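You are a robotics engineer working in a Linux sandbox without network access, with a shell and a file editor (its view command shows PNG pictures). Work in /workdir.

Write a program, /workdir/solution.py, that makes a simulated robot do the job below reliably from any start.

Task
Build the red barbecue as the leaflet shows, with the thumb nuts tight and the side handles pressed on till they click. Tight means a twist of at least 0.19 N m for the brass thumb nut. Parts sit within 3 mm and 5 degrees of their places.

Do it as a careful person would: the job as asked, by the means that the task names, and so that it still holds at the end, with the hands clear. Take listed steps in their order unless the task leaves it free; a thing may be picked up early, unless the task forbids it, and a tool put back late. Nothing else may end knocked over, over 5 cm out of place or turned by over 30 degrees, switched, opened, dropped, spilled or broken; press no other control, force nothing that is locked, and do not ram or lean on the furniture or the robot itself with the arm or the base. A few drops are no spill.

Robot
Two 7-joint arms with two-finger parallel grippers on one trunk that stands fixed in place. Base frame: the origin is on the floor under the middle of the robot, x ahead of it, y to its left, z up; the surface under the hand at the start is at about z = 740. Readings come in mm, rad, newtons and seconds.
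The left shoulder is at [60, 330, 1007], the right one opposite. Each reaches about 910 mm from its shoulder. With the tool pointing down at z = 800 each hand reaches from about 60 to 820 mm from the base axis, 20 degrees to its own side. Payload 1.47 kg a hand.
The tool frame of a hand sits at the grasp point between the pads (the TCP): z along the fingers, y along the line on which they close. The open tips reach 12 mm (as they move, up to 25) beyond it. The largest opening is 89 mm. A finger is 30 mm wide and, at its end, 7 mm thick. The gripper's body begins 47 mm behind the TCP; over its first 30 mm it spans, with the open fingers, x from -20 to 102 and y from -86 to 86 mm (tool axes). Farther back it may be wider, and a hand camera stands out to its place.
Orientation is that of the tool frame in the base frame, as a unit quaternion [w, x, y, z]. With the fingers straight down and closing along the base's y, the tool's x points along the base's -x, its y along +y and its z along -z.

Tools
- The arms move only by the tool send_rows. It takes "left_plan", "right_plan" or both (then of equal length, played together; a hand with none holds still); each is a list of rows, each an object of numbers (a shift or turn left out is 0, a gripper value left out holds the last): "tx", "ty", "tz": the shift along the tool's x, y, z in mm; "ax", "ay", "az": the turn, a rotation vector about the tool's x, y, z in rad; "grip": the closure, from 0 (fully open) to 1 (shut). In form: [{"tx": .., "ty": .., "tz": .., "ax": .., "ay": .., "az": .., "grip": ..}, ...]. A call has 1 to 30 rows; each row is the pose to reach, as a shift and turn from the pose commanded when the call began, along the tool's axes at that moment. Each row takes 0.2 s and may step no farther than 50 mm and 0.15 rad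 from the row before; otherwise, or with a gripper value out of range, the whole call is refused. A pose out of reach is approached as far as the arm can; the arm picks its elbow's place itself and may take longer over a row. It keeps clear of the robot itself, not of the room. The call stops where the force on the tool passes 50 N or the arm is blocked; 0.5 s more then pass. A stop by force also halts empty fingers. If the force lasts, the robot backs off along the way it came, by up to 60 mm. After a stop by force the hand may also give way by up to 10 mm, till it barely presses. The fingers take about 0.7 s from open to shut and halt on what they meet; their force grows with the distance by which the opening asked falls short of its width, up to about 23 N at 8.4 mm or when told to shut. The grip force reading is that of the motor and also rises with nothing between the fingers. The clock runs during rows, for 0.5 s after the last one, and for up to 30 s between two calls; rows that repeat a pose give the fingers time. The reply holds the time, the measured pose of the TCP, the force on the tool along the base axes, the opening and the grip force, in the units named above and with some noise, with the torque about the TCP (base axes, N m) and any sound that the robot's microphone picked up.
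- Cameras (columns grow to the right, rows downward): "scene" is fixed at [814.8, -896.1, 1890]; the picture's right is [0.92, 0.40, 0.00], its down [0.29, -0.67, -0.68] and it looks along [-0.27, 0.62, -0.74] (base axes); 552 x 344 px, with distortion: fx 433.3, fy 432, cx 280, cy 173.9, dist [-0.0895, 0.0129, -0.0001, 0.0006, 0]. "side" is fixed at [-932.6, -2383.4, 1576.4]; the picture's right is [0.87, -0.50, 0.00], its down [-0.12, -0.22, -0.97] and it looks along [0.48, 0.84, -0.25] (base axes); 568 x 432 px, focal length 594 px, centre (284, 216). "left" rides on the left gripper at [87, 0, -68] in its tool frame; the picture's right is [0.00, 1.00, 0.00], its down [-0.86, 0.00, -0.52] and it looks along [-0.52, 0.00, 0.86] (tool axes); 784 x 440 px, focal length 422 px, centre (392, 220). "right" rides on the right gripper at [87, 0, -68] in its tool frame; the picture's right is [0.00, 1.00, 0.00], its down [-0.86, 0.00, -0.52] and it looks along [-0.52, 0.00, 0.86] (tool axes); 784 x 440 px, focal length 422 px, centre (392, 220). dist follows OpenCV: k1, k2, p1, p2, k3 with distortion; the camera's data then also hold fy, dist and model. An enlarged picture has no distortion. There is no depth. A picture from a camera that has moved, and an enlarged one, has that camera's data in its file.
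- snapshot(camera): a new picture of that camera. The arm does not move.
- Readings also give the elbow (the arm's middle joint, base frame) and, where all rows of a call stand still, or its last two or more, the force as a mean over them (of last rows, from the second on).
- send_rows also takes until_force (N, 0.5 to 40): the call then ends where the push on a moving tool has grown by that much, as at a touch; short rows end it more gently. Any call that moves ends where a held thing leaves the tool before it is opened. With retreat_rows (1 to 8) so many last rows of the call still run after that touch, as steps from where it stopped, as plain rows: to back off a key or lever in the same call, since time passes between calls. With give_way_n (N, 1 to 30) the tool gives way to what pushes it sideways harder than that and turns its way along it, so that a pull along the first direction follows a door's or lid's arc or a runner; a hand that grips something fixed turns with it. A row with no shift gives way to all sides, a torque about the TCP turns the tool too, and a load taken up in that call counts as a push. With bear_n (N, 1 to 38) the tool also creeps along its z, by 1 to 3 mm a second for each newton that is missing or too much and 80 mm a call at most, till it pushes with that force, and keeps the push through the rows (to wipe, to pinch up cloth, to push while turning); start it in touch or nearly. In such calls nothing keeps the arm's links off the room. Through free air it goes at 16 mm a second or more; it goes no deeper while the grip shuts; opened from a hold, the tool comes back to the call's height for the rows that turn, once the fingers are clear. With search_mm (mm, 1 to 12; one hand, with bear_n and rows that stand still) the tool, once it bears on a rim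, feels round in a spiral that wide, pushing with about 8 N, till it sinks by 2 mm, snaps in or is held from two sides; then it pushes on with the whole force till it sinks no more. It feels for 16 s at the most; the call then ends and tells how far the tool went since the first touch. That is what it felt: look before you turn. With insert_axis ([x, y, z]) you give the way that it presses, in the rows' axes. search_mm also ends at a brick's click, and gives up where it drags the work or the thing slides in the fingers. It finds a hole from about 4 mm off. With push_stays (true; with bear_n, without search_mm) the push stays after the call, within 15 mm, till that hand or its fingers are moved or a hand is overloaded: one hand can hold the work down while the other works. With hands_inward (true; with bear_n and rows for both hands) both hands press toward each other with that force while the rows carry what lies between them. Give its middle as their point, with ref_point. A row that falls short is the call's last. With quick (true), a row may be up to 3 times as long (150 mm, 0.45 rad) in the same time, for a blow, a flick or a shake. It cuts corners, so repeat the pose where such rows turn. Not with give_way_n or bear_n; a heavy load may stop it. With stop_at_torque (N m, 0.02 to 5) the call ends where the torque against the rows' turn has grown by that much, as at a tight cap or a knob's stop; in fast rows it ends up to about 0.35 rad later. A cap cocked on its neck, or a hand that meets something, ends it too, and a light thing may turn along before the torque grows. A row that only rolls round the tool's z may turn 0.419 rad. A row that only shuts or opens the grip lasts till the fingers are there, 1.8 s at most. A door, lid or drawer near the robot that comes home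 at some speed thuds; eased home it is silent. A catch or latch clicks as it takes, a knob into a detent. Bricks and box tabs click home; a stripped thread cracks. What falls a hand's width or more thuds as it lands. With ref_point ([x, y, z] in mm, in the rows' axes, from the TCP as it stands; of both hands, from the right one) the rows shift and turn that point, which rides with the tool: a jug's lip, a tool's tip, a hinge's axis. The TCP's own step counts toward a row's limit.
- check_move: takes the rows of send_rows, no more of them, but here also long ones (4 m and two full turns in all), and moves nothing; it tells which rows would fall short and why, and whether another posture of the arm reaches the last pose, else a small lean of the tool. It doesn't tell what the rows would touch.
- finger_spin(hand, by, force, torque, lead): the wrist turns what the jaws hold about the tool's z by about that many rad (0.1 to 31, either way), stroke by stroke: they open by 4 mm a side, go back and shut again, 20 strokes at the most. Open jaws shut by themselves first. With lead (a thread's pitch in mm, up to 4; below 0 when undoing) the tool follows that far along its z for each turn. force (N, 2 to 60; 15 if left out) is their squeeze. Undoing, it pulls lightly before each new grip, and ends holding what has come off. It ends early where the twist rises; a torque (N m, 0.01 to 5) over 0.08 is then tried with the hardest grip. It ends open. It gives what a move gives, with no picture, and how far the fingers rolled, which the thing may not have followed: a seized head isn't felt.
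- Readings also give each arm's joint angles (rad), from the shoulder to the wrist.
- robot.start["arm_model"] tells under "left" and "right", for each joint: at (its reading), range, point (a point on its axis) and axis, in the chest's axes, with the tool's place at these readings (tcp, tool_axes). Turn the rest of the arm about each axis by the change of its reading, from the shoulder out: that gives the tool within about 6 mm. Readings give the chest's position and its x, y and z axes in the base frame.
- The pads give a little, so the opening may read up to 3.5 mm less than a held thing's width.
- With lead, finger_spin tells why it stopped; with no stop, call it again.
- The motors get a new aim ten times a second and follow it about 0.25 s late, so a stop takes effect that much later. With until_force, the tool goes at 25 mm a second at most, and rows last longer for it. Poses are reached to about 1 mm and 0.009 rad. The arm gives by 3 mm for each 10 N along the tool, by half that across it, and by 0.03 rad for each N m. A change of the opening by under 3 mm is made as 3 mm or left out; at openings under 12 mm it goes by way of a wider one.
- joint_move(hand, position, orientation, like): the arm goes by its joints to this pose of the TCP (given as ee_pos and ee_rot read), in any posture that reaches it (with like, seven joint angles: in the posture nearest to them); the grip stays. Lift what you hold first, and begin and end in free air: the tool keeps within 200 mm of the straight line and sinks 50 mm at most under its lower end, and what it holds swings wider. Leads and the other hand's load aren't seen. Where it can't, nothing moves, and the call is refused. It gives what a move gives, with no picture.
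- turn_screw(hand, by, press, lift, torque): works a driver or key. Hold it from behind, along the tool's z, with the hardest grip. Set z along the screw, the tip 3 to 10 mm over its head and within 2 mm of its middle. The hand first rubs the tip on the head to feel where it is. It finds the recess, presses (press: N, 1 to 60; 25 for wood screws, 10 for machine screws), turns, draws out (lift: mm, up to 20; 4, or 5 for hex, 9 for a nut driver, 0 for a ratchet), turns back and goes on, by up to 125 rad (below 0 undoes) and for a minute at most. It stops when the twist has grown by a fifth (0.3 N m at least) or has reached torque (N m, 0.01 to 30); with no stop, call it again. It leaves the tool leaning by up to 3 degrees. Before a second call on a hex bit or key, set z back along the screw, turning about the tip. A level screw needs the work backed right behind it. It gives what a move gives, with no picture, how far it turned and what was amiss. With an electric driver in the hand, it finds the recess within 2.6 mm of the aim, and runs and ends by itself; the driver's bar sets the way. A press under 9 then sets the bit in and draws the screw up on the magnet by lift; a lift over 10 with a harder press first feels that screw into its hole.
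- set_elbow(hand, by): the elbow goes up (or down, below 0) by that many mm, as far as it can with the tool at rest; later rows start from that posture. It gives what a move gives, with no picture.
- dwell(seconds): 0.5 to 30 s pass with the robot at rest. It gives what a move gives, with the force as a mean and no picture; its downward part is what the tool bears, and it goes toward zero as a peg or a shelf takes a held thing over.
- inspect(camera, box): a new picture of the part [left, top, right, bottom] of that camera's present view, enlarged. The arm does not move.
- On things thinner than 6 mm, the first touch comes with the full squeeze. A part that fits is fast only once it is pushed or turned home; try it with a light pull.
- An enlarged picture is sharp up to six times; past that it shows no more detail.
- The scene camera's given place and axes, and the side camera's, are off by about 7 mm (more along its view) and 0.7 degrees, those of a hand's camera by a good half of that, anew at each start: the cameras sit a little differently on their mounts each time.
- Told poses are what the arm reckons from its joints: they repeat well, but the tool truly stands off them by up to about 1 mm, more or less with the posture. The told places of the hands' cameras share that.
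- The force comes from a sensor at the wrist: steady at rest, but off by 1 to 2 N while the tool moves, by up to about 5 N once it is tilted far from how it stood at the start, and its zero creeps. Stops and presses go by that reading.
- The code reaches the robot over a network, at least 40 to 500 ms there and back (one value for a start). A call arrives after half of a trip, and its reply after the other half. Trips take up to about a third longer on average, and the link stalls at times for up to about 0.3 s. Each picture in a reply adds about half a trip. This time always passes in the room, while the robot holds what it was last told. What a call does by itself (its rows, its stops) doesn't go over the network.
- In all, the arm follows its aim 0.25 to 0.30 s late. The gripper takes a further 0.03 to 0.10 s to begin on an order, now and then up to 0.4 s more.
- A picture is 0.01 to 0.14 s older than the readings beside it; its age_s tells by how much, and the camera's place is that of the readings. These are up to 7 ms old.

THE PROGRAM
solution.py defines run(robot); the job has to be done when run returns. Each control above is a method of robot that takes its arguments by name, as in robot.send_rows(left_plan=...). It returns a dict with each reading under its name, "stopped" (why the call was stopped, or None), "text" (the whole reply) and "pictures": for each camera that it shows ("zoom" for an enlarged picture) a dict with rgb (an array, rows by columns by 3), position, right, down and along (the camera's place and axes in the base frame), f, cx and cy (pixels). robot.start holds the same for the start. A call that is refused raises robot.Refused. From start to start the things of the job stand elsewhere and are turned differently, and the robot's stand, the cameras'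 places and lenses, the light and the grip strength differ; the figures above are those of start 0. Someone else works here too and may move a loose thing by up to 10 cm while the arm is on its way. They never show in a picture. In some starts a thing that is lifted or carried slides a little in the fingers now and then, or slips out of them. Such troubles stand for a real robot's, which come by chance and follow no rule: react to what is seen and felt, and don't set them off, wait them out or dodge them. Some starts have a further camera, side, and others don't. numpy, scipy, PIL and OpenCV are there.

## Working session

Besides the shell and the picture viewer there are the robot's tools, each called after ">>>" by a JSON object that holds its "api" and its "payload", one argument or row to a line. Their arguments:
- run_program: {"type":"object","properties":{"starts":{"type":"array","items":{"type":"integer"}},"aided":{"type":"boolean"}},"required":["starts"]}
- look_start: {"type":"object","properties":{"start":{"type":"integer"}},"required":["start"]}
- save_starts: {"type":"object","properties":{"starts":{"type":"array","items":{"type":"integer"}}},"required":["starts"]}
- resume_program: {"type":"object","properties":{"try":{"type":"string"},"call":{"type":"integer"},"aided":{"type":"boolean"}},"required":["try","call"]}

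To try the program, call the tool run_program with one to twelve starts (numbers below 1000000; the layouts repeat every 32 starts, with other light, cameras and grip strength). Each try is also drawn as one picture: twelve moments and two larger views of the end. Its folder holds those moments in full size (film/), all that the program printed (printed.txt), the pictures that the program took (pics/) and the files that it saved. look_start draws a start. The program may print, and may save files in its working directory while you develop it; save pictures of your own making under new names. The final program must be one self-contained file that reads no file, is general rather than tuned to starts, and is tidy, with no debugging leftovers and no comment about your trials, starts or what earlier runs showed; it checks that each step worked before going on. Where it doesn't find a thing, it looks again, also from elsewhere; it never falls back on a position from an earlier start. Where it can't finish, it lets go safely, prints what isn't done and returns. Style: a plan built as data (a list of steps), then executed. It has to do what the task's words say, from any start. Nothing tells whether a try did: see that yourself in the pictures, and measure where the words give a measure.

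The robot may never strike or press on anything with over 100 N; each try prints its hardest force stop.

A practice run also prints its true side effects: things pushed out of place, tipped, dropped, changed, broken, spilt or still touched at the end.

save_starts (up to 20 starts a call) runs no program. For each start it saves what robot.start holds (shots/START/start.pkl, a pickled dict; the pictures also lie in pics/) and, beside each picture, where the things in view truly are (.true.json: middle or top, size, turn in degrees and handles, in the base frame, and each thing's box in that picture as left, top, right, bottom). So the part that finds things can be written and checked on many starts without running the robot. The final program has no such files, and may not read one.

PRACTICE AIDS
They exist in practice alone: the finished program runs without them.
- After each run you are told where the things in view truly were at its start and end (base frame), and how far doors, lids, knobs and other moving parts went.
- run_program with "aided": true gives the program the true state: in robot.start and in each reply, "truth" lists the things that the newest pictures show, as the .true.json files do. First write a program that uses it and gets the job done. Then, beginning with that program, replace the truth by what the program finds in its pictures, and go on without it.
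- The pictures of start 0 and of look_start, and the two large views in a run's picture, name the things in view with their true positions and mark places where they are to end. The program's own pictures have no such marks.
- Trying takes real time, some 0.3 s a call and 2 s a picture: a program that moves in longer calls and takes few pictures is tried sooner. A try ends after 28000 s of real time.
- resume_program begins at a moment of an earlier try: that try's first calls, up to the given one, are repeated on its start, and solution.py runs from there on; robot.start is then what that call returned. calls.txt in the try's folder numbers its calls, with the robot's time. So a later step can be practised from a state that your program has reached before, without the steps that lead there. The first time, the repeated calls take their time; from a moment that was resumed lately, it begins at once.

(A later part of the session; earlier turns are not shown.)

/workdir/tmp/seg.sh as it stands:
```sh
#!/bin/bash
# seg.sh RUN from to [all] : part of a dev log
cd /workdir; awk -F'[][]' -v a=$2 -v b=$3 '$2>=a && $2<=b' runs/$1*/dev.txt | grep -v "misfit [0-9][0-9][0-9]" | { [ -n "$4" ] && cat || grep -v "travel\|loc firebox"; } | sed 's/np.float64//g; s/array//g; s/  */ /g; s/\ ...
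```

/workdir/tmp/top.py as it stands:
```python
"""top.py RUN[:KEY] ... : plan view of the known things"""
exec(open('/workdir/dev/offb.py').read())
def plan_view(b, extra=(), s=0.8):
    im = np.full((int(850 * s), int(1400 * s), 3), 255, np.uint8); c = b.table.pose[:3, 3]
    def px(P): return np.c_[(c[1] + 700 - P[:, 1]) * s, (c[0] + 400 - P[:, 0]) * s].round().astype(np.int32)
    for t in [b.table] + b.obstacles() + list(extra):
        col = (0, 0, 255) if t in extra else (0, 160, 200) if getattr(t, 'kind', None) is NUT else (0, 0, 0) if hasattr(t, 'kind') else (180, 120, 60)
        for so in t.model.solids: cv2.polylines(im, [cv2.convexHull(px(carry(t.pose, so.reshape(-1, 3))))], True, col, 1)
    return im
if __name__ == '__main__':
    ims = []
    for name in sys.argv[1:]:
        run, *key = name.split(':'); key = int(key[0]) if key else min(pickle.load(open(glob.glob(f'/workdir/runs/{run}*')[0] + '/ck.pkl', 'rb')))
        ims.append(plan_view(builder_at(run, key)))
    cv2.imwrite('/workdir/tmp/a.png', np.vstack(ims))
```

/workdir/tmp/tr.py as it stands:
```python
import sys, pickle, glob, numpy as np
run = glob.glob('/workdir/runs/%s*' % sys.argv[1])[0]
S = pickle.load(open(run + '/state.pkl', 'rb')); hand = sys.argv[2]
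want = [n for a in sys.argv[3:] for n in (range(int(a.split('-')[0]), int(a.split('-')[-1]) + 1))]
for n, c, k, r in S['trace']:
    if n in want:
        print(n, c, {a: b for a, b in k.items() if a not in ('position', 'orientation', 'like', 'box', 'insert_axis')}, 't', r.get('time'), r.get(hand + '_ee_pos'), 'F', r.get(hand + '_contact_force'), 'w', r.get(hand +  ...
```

View /workdir/tmp/a.png

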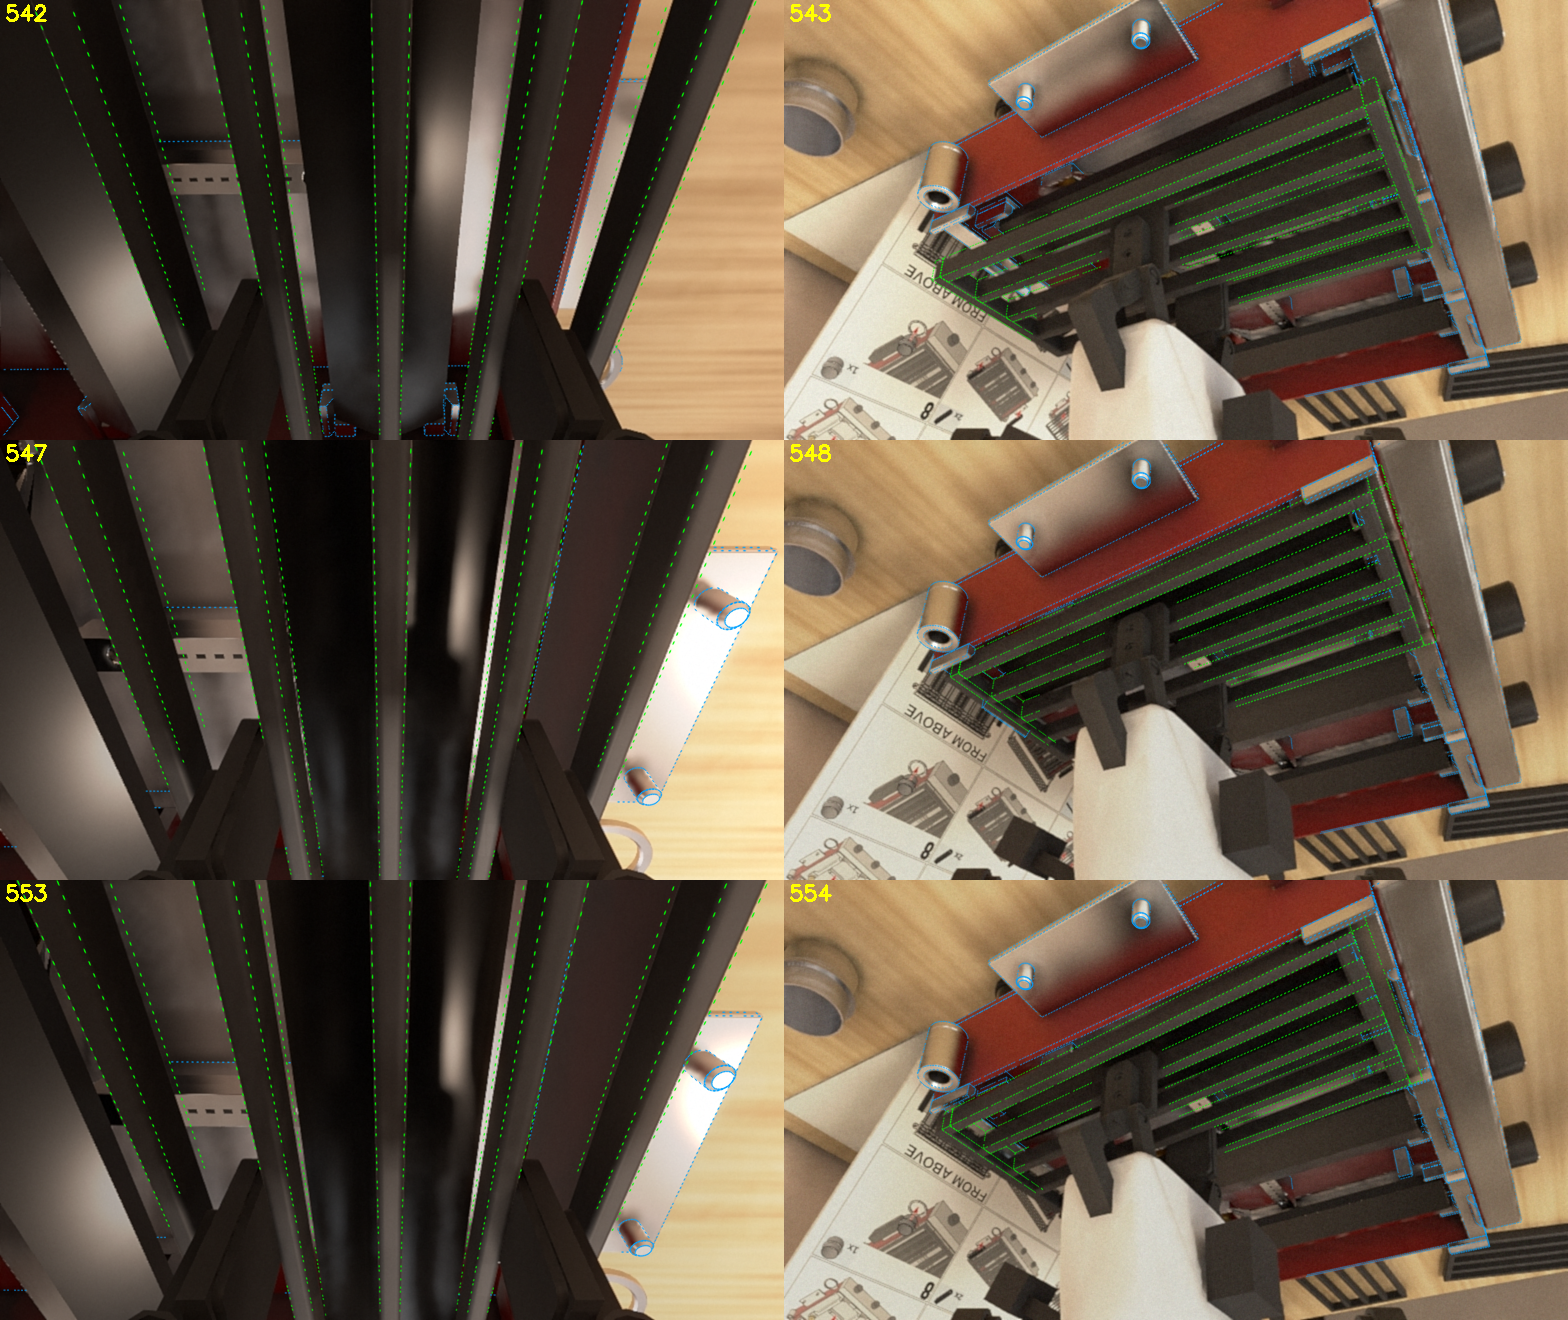

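```bash
cd /workdir; tmp/seg.sh 039_start270 300 365 all | cut -c1-260 | grep -v "loc firebox" | head -40; python3 tmp/tr.py 039_start270 right 326-338 | cut -c1-220; python3 tmp/top.py 039_start270:$(grep "STEP 5" runs/039_start270/dev.txt | head -1 | sed 's/\[\([0-9]*\)\].*/\1/')
```

```text
[300] REFUSED joint_move was refused: it found no way there; nothing moved
[302] travel right [364. -250. 810.] err [0.33 0. ] q [-0.7 -1.1 1.9 2.7 0.2 0.7 1.9]
[303] loc thumb nut [303] 0.72/0.70 moved [0.1 0.8 0.7 -0.6 -0.4 -0.3]
[307] took F [-0.2 -0.6 0.2] w 24.8
[308] REFUSED joint_move was refused: it found no way there; nothing moved
[310] travel right [328. -68. 802.] err [0.62 0. ] q [0.5 0.1 0.4 2.5 -0.5 0.7 -1.9]
[313] === STEP 5 right thumb nut t 935 cpu 91 real 1025
[314] travel right [369. -120. 940.] err [0.36 0. ] q [0.8 -0.3 -0.4 2.4 0.3 1. -1.8]
[318] travel left [454. -72. 913.] err [1.52 0. ] q [0.5 0.7 0.2 1.2 0.2 1.7 0.7]
[319] fit_nut 0.67/0.71 [332.6 -71.5 752.2] tilt 1.53
[319] CONFIRM thumb nut True [315, 319] from [342. -72. 754.] to [341. -71. 753.] tilt 1.53 cpu 3
[319] WAY right cost 3.08 lean -0.13 from [333. -71. 752.] tilt 1.53 to [317. -74. 742.] HALT
[322] travel right [355. -74. 822.] err [0.99 0.01] q [0.2 0.1 0.5 2.4 0.1 0.7 0.6]
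[323] loc thumb nut [323] 0.80/0.77 moved [-1.8 0.3 -1.3 0. 0.7 4.5]
[327] took F [-0.3 -0.4 -0.2] w 24.3
[328] REFUSED joint_move was refused: it found no way there; nothing moved
[331] travel right [317. -86. 799.] err [0.95 0. ] q [-0.5 0.8 0.3 2.6 -1.6 -0.9 -0.2]
[332] send_rows stopped: stopped in row 15 (right hand): the arm was blocked (forearm on something outside) | the right forearm leant on something, up to 56 N / hardest press of base, trunk or arm so far: 55 N / stops so far: 1
[334] === STEP 5 right thumb nut t 977 cpu 101 real 1072
[337] travel left [291. -24. 936.] err [2.09 0.01] q [1. -0.3 0. 2.6 0.1 0.5 -0.1]
[339] travel right [430. -72. 909.] err [1.28 0. ] q [0.3 0.4 0.2 1.7 0.2 1.5 0.5]
[340] fit_nut 0.76/0.76 [317.8 -75.7 739. ] tilt 0.00
[340] CONFIRM thumb nut True [338, 340] from [318. -72. 750.] to [318. -76. 748.] tilt 0.00 cpu 3
[340] WAY left cost 0.46 lean 0.00 from [318. -76. 740.] tilt 0.00 to [626. 85. 799.] direct
[343] travel right [399. -46. 1118.] err [0.86 0.01] q [0.5 -0.7 0.3 2.7 -0.1 0.2 0.3]
[348] travel left [318. -76. 811.] err [0.34 0.01] q [0.9 0.3 0.1 2.2 -0. 0.7 -0. ]
[349] loc thumb nut [349] 0.78/0.76 moved [0.4 -0.2 -0.3 0.5 -0.1 -0.3]
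[353] took F [-1.4 -0.1 -0.6] w 24.0
[355] travel left [626. 85. 904.] err [2. 0.] q [0.5 0.6 -0.1 1.5 0. 1.1 0.4]
[358] loc thumb nut [356, 358] 0.76/0.74 moved [-0. 0.3 -0.2 0.3 -0.7 -0. ]
[363] loc thumb nut [362, 363] 0.81/0.79 moved [-0.1 -0.2 0.4 0. -14.9 -0. ]
[363] misfit 0.7 [-0.7 0.1 5.2 4.3 15.7 -0. ]
[365] thread None F [-1.2 -0.4 -0.1] w 24.8 835.0
326 send_rows {} t 961.7 [352.9, -72.0, 770.4] F [-0.2, -0.2, 0.5] w 24.3 g 26.6  
327 send_rows {'until_force': 10} t 963.2 [352.6, -71.2, 790.3] F [-0.3, -0.4, -0.2] w 24.3 g 27.0  
328 send_rows {} t 965.0 [352.7, -71.8, 910.3] F [-0.2, -0.2, -0.1] w 24.3 g 26.6  
329 joint_move {'hand': 'right'} t 967.1 [520.2, -125.9, 865.2] F [-0.3, -0.2, -0.3] w 24.3 g 26.5  
330 joint_move {'hand': 'right'} t 969.2 [316.9, -86.4, 909.7] F [-0.4, 0.0, -0.1] w 24.3 g 27.1  
331 send_rows {} t 970.9 [317.2, -86.9, 798.3] F [-0.4, -0.2, 0.0] w 24.3 g 26.8  
332 send_rows {'until_force': 4} t 974.4 [317.8, -86.0, 769.4] F [-0.4, -0.1, -0.1] w 24.3 g 27.0 stopped in row 15 (right hand): the arm was blocked (forearm on someth 
333 send_rows {} t 975.4 [318.2, -85.9, 769.3] F [-0.3, 0.0, 0.3] w 30.4 g 0.1  
334 send_rows {} t 977.1 [317.2, -86.3, 814.3] F [-0.4, -0.2, 0.3] w 30.4 g 0.0  
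335 send_rows {} t 978.9 [316.9, -86.9, 904.6] F [-0.1, -0.1, 0.0] w 30.4 g 0.0  
336 joint_move {'hand': 'right'} t 983.3 [330.2, -380.6, 1079.3] F [-0.4, -0.1, 0.4] w 30.4 g 0.1  
337 joint_move {'hand': 'left'} t 985.2 [330.1, -380.5, 1079.4] F [-0.2, -0.1, 0.4] w 30.4 g 0.1  
338 inspect {'camera': 'left'} t None None F None w None g None  
```

View /workdir/tmp/a.png

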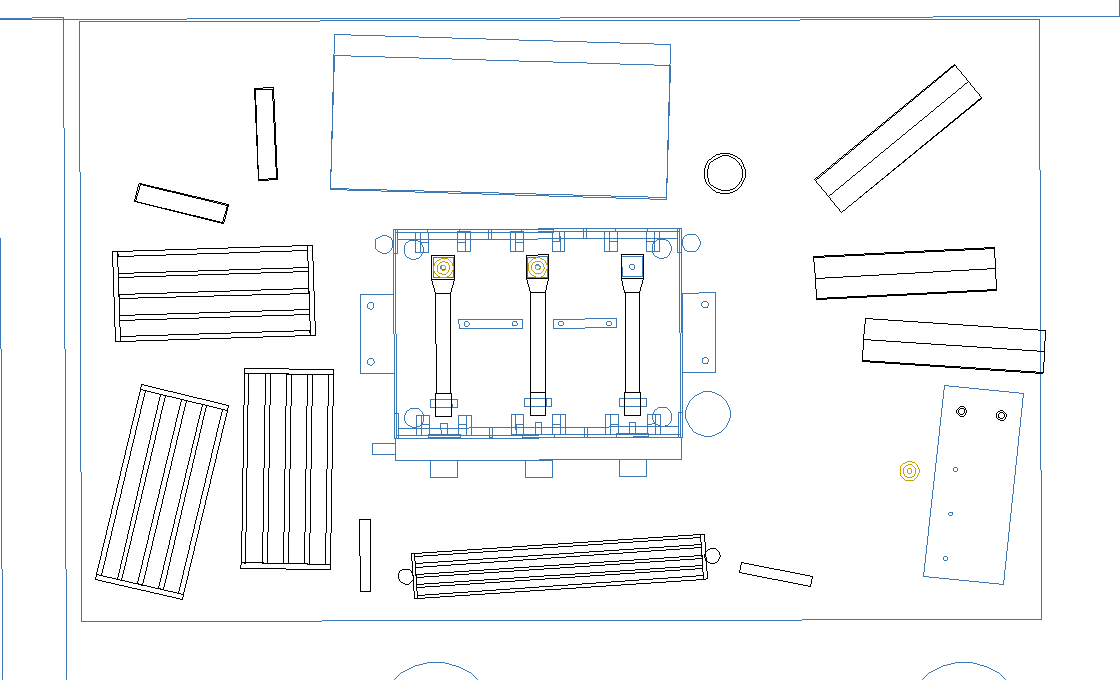

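```bash
cd /workdir && cat build.sh && wc -l src/*.py
```

```text
#!/bin/bash
# build.sh            -> clean solution.py
# build.sh dev/x.py   -> solution.py with hooks and an experiment's own run()
cd /workdir
cat src/*.py > solution.py
if [ -n "$1" ]; then cat dev/hooks.py "$@" >> solution.py; fi
python3 -m py_compile solution.py
   240 src/10_geometry.py
   119 src/15_models.py
   288 src/20_vision.py
   207 src/25_finding.py
   122 src/27_search.py
    88 src/30_kinematics.py
   111 src/40_arms.py
   194 src/50_bench.py
   249 src/60_survey.py
   300 src/70_planner.py
   360 src/80_fitter.py
   179 src/85_plan.py
  2457 total
```

```bash
cd /workdir && cat src/10_geometry.py src/15_models.py
```

```text
"""Builds the red table barbecue in the order of its leaflet.

Units are mm, rad and N.  A pose is a 4 x 4 matrix.  The hand cameras are calibrated on the
firebox, parts are found by fitting solid models to the edges in the pictures, and each part is
measured in the hand over its place, set down by feel and measured again.
"""
import collections
import contextlib
import functools
import itertools
from dataclasses import dataclass, field

import cv2
import numpy as np
from numpy.linalg import inv as inverse
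from scipy import ndimage
from scipy.optimize import least_squares
from scipy.spatial.distance import cdist
from scipy.spatial.transform import Rotation

TABLE_Z = 740.0
HANDS = ("left", "right")
OTHER = {"left": "right", "right": "left"}
SIDE = {"left": 1.0, "right": -1.0}
UP = np.array([0.0, 0.0, 1.0])


# ---------------------------------------------------------------------------------------------
# Poses
# ---------------------------------------------------------------------------------------------

def pose(position=(0, 0, 0), turn=(0, 0, 0)):
    """The pose with this position and rotation vector."""
    matrix = np.eye(4)
    matrix[:3, :3] = cv2.Rodrigues(np.array(turn, float))[0]
    matrix[:3, 3] = position
    return matrix


def flat(x, y, z=0.0, yaw=0.0):
    """An upright pose."""
    return pose((x, y, z), (0, 0, yaw))


def carry(matrix, points):
    """Points of a frame, expressed in the frame that its pose is given in."""
    return np.asarray(points, float) @ matrix[:3, :3].T + matrix[:3, 3]


def raised(matrix, height):
    return pose((0, 0, height)) @ matrix


def turn_of(matrix):
    return Rotation.from_matrix(matrix[:3, :3]).as_rotvec()


def yaw_of(matrix):
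    return np.arctan2(matrix[1, 0], matrix[0, 0])


def tilt_of(matrix):
    return np.arccos(np.clip(matrix[2, 2], -1, 1))


def apart(a, b):
    """Distance and angle between two poses."""
    step = inverse(a) @ b
    return np.linalg.norm(step[:3, 3]), np.linalg.norm(turn_of(step))


def wrap(angle, period=2 * np.pi):
    return (angle + period / 2) % period - period / 2


def unit(vectors):
    return vectors / np.maximum(np.linalg.norm(vectors, axis=-1, keepdims=True), 1e-9)


# ---------------------------------------------------------------------------------------------
# Solid models
# ---------------------------------------------------------------------------------------------

def ring(radius, z, x=0.0, y=0.0, corners=24):
    angles = (np.arange(corners) + 0.5) * 2 * np.pi / corners
    radius /= np.cos(np.pi / corners / 1.4)
    return np.c_[x + radius * np.cos(angles), y + radius * np.sin(angles), np.full(corners, z)]


def rod(radius, low, high, x=0.0, y=0.0, top_radius=None):
    """An upright cylinder or cone.  Every solid is convex and given by its two end faces."""
    return np.array([ring(radius, low, x, y), ring(top_radius or radius, high, x, y)])


def prism(axis, outline, low, high):
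    """A solid along an axis (0, 1, 2), its outline given in the two other coordinates."""
    return np.array([np.insert(np.array(outline, float), axis, end, axis=1) for end in (low, high)])


def block(x0, x1, y0, y1, z0, z1):
    return prism(2, [(x0, y0), (x1, y0), (x1, y1), (x0, y1)], z0, z1)


def lying_rod(axis, radius, low, high, across, z):
    return prism(axis, ring(radius, 0, across, z)[:, :2], low, high)


def guide(axis, low, high, inner, outer, z0, z1, bevel, drop):
    """A wall whose upper edge is bevelled on the inner side."""
    top = inner + np.sign(outer - inner) * bevel
    return prism(axis, [(inner, z0), (outer, z0), (outer, z1), (top, z1), (inner, z1 - drop)], low, high)


def patch(x0, x1, y0, y1, z):
    return block(x0, x1, y0, y1, z, z)[0]


def mirrored(shapes, axis):
    flip = np.ones(3)
    flip[axis] = -1
    return list(shapes) + [shape * flip for shape in shapes]


def repeated(shapes, axis, offsets):
    return [shape + offset * np.eye(3)[axis] for offset in offsets for shape in shapes]


class Model:
    """Convex solids, with points along their edges and along the outlines (marks) on their upper faces.

    Details are solids that show but are too small to hide or to hit anything.
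    """

    def __init__(self, solids, marks=(), spacing=1.5, details=()):
        self.solids, self.marks, self.details, self.planes, edges = solids, marks, details, [], []
        for a, b in (*solids, *details):
            middle = (a.mean(0) + b.mean(0)) / 2
            a_next, b_next = np.roll(a, -1, 0), np.roll(b, -1, 0)
            normals = unit(np.vstack([np.cross(b_next - a, a_next - b), np.cross(a, a_next).sum(0),
                                      np.cross(b, b_next).sum(0)]))
            anchors = np.vstack([(a + a_next + b + b_next) / 4, a[0], b[0]])
            normals *= np.sign(((anchors - middle) * normals).sum(1))[:, None]
            self.planes.append(np.c_[normals, (normals * anchors).sum(1)])
            sides = normals[:-2]
            edges += [np.c_[a, b, sides, np.roll(sides, 1, 0)],
                      np.c_[a, a_next, sides, np.tile(normals[-2], (len(a), 1))],
                      np.c_[b, b_next, sides, np.tile(normals[-1], (len(a), 1))]]
        for mark in marks:
            edges.append(np.c_[mark, np.roll(mark, -1, 0), np.tile([0, 0, 1, 0, 0, 0], (len(mark), 1))])
        self.planes = self.planes[:len(solids)]
        self.corners = np.vstack([solid.reshape(-1, 3) for solid in solids])
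        self.bounds = np.array([(s.min((0, 1)), s.max((0, 1))) for s in solids])
        self.low, self.high = self.corners.min(0), self.corners.max(0)
        self.middle = (self.low + self.high) / 2
        edges = np.vstack(edges)
        counts = (np.linalg.norm(edges[:, 3:6] - edges[:, :3], axis=1) / spacing + 0.937).astype(int)
        share = np.concatenate([(np.arange(n) + 0.5) / max(n, 1) for n in counts])[:, None]
        edges = np.repeat(edges, counts, axis=0)
        self.points = edges[:, :3] * (1 - share) + edges[:, 3:6] * share
        self.tangents = unit(edges[:, 3:6] - edges[:, :3])
        self.normals = edges[:, 6:].reshape(-1, 2, 3)
        self.sharp = (self.normals[:, 0] * self.normals[:, 1]).sum(1) < 0.9
        probes = np.vstack([self.corners, self.points])
        self.probes = probes[np.unique((probes / 3).round(), axis=0, return_index=True)[1]]

    def outline(self, eye):
        """Which edge points are creases or silhouettes as seen from this point."""
        facing = np.einsum("nij,nj->ni", self.normals, eye - self.points) > 0
        return np.where(self.sharp, facing.any(1), facing[:, 0] != facing[:, 1])

    def hides(self, points, eye, margin=-0.05):
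        """Which points lie behind or in a solid, grown by the margin, as seen from this point."""
        points = np.ascontiguousarray(points.T)
        rays = eye[:, None] - points
        rays[np.abs(rays) < 1e-6] = 1e-6

        def crossed(low, high):
            a, b = ((side.T[..., None] - points[:, None]) / rays[:, None] for side in (low - abs(margin), high + abs(margin)))
            return np.minimum(a, b).max(0).clip(0) <= np.maximum(a, b).min(0)

        hidden = np.zeros(points.shape[1], bool)
        if crossed(self.low[None], self.high[None]).any():
            for planes, near in zip(self.planes, crossed(self.bounds[:, 0], self.bounds[:, 1])):
                if near.any():
                    slope = planes[:, :3] @ rays[:, near]
                    slope[np.abs(slope) < 1e-9] = 1e-9
                    reach = (planes[:, 3:] + margin - planes[:, :3] @ points[:, near]) / slope
                    hidden[near] |= np.where(slope < 0, reach, 0).max(0).clip(0) < np.where(slope > 0, reach, 1).min(0)
        return hidden

    def distance(self, points, enough):
        """About how far the nearest point is from a solid, if nearer than enough; below 0 inside."""
        points = np.ascontiguousarray(points.T)
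        points = points[:, ((points > self.low[:, None] - enough) & (points < self.high[:, None] + enough)).all(0)]
        if points.size:
            near = ((self.bounds[:, 0] < points.max(1) + enough) & (self.bounds[:, 1] > points.min(1) - enough)).all(1)
            for planes in itertools.compress(self.planes, near):
                enough = min(enough, (planes[:, :3] @ points - planes[:, 3:]).max(0).min())
        return enough


@dataclass(eq=False)
class Thing:
    """A model at a pose."""
    model: Model
    pose: np.ndarray

    def at(self, new_pose):
        return Thing(self.model, new_pose)

    def middle(self):
        return carry(self.pose, self.model.middle)

    def radius(self):
        return np.linalg.norm(self.model.high - self.model.low) / 2

    def probes(self):
        return carry(self.pose, self.model.probes)

    def distance(self, points, enough):
        """How near these points come, if nearer than enough."""
        return self.model.distance(carry(inverse(self.pose), points), enough)


def joined(first, *others):
    """The things as one, with the pose of the first."""
    def shapes(name):
        return [carry(inverse(first.pose) @ thing.pose, shape)
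                for thing in (first, *others) for shape in getattr(thing.model, name)]

    return Thing(Model(shapes("solids"), shapes("marks"), 2.0, shapes("details")), first.pose)


def clearance(thing, others, enough):
    """The smallest gap between the thing and the others, if smaller than enough."""
    probes = thing.probes()
    for other in others:
        if np.linalg.norm(thing.middle() - other.middle()) < thing.radius() + other.radius() + enough:
            enough = min(other.distance(probes, enough), thing.distance(other.probes(), enough))
    return enough


# ---------------------------------------------------------------------------------------------
# The barbecue, the things around it and the gripper
# ---------------------------------------------------------------------------------------------

BAYS = (118.0, 0.0, -118.0)
STUD_X, STUD_TOP, BURNER_SEAT, TAB = 82.6, 67.0, 56.0, 3.0
NUT_HEIGHT, NUT_COLLAR, NUT_HEAD = 16.0, 4.7, 10.3


def firebox_model():
    """x runs from the knobs to the back; the origin is on the table under the middle of the body."""
    bevel = (3.0, 4.5)
    end = [block(127, 130.5, -177, 177, 46, 102), block(117.9, 130.5, -175.2, 175.2, 102, 104.8),
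           *repeated([guide(1, -20, 20, 126.2, 130.2, 104.8, 113.2, *bevel)], 1, BAYS),
           *repeated([prism(0, [(-1.9, 104.8), (1.9, 104.8), (1.9, 108), (0.6, 112), (-0.6, 112), (-1.9, 108)],
                            117.9, 130.5)], 1, (-59, 59)),
           *mirrored([guide(0, 100, 130.5, 175.2, 180.2, 104.8, 113.2, *bevel)], 1),
           *repeated(mirrored([block(102, 127, 18.1, 34.1, 77.5, 81), guide(0, 102, 127, 28, 34.1, 81, 90.2, *bevel),
                               guide(1, 18.1, 28, 114, 127, 81, 90.2, *bevel)], 1), 1, BAYS)]
    bay = [block(STUD_X - 12.7, STUD_X + 12.7, -12.7, 12.7, 46, BURNER_SEAT), *peg(3, BURNER_SEAT, STUD_TOP, STUD_X, 0),
           block(-91.8, -82, -10.1, 10.1, 46, BURNER_SEAT), lying_rod(0, 3.8, -127, -112, 0, 65.5),
           *mirrored([guide(0, -91.8, -82, 10.1, 17, 46, 72.2, *bevel)], 1)]
    side = [block(-130.5, 130.5, 177, 180.2, 46, 104.8), block(6.3, 17.7, 19.3, 98.7, 46, 59.5),
            *repeated(peg(2.8, 59.5, 68.7, 12, 0), 1, (29, 89)), block(-49.5, 49.5, 180.2, 221.6, 76, 79),
            *repeated(peg(4, 79, 90.2, 0, 209), 0, (-35, 35)), rod(11.1, 71.4, 105, 112, 192)]
    body = [block(-130.5, 130.5, -180.2, 180.2, 42, 46), block(-158.6, -130.5, -178.8, 178.8, 38, 98)]
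    marks = mirrored([ring(7.8, 105, 112, 192)], 1) + [ring(radius, 71.3, -102, -212) for radius in (23.4, 27.8)]
    return Model(body + mirrored(end, 0) + repeated(bay, 1, BAYS) + mirrored(side, 1), marks, 2.0)


def peg(radius, low, high, x, y):
    return [rod(radius, low, high - 1.2, x, y), rod(radius, high - 1.2, high, x, y, radius - 1.2)]


def fingertip(opening):
    """How far the fingertips reach beyond the grasp point."""
    return 24.9 - 0.00256 * (opening - 18) ** 2


@functools.cache
def gripper_model(opening, whole):
    """The fingers and their body in the tool frame; if whole, also the camera and the wrist."""
    tip, half = fingertip(opening), opening / 2
    elbow_y, elbow_z = np.interp(opening, (0, 27, 53, 89), (49, 61, 71, 82)), -42 - 0.29 * opening
    finger = [block(-15, 15, half, half + 6.5, tip - 42, tip), block(-15, 15, half, half + 12.5, tip - 44, tip - 11),
              prism(0, [(half, tip - 40), (half + 15, tip - 40), (elbow_y + 5, elbow_z + 4), (elbow_y + 5, elbow_z - 12),
                        (half, elbow_z - 12)], -19, 19)]
    solids = mirrored(finger, 1) + [block(-35, 35, -49, 49, -150, -45)]
    if whole:
        solids += [block(-58, -35, -35, 35, -116, -80), block(35, 106, -45, 45, -110, -58), rod(52, -300, -150)]
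    return Model(solids, spacing=6.0)


FIREBOX = firebox_model()
KNOBS = Model([*repeated([lying_rod(0, 17, -180, -158.6, 0, 68)], 1, BAYS), lying_rod(1, 7, 178.8, 208, -144, 66),
               rod(28, 66, 71.3, -102, -212), *mirrored(mirrored([rod(12, 0, 42, 105, 155)], 0), 1)], spacing=6.0)
TABLE = Model([block(-375, 375, -600, 600, -30, 0)], spacing=30.0)
WALL_AND_SHELF = Model([block(378, 480, -700, 700, 0, 900), block(-800, 380, 620, 700, 0, 900)], spacing=40.0)
LEAFLET = Model([prism(1, [(0, 1), (166, 300), (168, 299), (2, 0)], -210, 210), block(2, 194, -210, 210, 0, 1)],
                spacing=4.0)
BOARD = Model([block(-120, 120, -50, 50, 0, 14), *repeated([rod(2.4, 14, 22, -39, 25)], 0, (-56, 0, 56))], spacing=2.0)
BOARD_HOLES = (flat(90, 25, 4), flat(90, -25, 4))
PEDESTAL = Model([rod(72, 0, 330)], spacing=15.0)


@dataclass(eq=False)
class Kind:
    """A kind of part.  Its origin is on its underside, its x along its length."""
    name: str
    count: int
    model: Model
    tone: str
    turns: int          # in how many directions it looks the same; 0 if it is round
    width: float        # between the fingers
    sides: tuple        # the heights between which the fingers may hold it
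    holds: tuple        # where along its length they may, the best place first
    lead: float         # how far it goes down from the first touch to its seat
    seen_at: float = 0  # the height at which it shows best from above, if not its middle


def burner_model():
    def section(x, half):
        return prism(0, half + [(-y, z) for y, z in half[::-1]], x, x)[0]

    neck = np.array([section(-14.8, [(13.9, 0), (14, 2.7), (13.9, TAB)]), section(-32.1, [(5, 1.5), (9.3, 9.4), (5, 17.7)])])
    ports = repeated(mirrored([block(-41.9, -40.1, 5.8, 7.6, 14, 16.7)], 1), 0, -6 * np.arange(18))
    return Model([block(-14.8, 15, -14, 14, 0, TAB), neck, lying_rod(0, 9.1, -157, -32.1, 0, 9.4),
                  lying_rod(0, 9.6, -186, -157, 0, 9.4)], [ring(3.5, TAB), patch(-181, -163, -3, 3, 19.4)], 1.3, ports)


BURNER = Kind("burner", 3, burner_model(), "steel", 1, 18.0, (2, 18), (-70, -95, -55), 17.0)
NUT = Kind("thumb nut", 3, Model([rod(2.9, -0.1, 0), rod(7.7, 0, NUT_COLLAR), rod(12, NUT_COLLAR, NUT_HEIGHT)],
                                 [ring(2.9, NUT_HEIGHT)], 0.8), "brass", 0, 24.0, (6, NUT_HEIGHT), (0,), 9.0, 18.0)
CHANNEL = Kind("flame channel", 2, Model(
    [block(-45, 45, -6.5, 6.5, 0, 14)],
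    mirrored([ring(3.2, 14, 30)], 0) + repeated([patch(-1.5, 1.5, -0.7, 0.7, 14)], 0, np.arange(-21, 22, 6)), 1.0,
    mirrored([rod(3.2, -0.1, 0, 30)], 0)), "steel", 2, 13.0, (3, 14), (0, -15, 15, -30, 30), 10.0)
TENT = Kind("heat tent", 3, Model(mirrored([prism(0, [(0, 20), (27, 8.6), (26, 7.9), (0, 18.9)], -113, 113),
                                            block(-113, 113, 26, 27, 0, 8.6)], 1), spacing=2.0),
            "black", 2, 54.0, (1.5, 8.6), (0, -15, 15), 10.0)
GRATE = Kind("grate", 3, Model(mirrored([block(118.5, 125, -56, 56, 0, 13)], 0) + repeated(
    [block(-118.5, 118.5, -3, 3, 0, 13)], 1, np.arange(-2, 3) * 26.5), spacing=2.0), "black", 2, 59.0, (2, 13), (0,), 9.0)
HANDLE = Kind("side handle", 2, Model(
    [block(-56, 56, -11, 11, 0, 13), prism(0, [(-12.2, 14), (12.2, 14), (12.2, 19.8), (11.3, 21.9), (9.2, 22.8),
                                               (-9.2, 22.8), (-11.3, 21.9), (-12.2, 19.8)], -57.4, 57.4)],
    details=mirrored([rod(4.3, -0.1, 0, 35)], 0)), "black", 2, 24.4, (10, 20), (0, -20, 20, -40, 40), 12.0)
CUP = Kind("grease cup", 1, Model([rod(19, 0, 3, top_radius=22), rod(22, 3, 24), rod(25.5, 24, 26), rod(22, 26, 42)],
                                  [ring(21, 42)], 1.0),
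           "steel", 0, 44.0, (28, 42), (0,), 24.0)
POST = Kind("rack post", 2, Model([rod(4.5, 0, 1.5, top_radius=6), rod(6, 1.5, 108), rod(3.6, 108, 121.5),
                                   rod(3.6, 121.5, 124, top_radius=1.6)], spacing=1.0),
            "steel", 0, 12.0, (68, 108), (0,), 31.0, 116.0)
RACK = Kind("warming rack", 1, Model(
    mirrored([rod(9.4, 0, 16, 192), block(179, 183.4, -28, 28, 0, 16)], 0)
    + [lying_rod(0, 2, -179, 179, 13 * index, 14) for index in range(-2, 3)], mirrored([ring(4.2, 16, 192)], 0)),
    "steel", 2, 56.0, (5, 16), (0,), 17.0, 13.0)
KINDS = (NUT, GRATE, TENT, RACK, BURNER, HANDLE, CUP, CHANNEL, POST)
```

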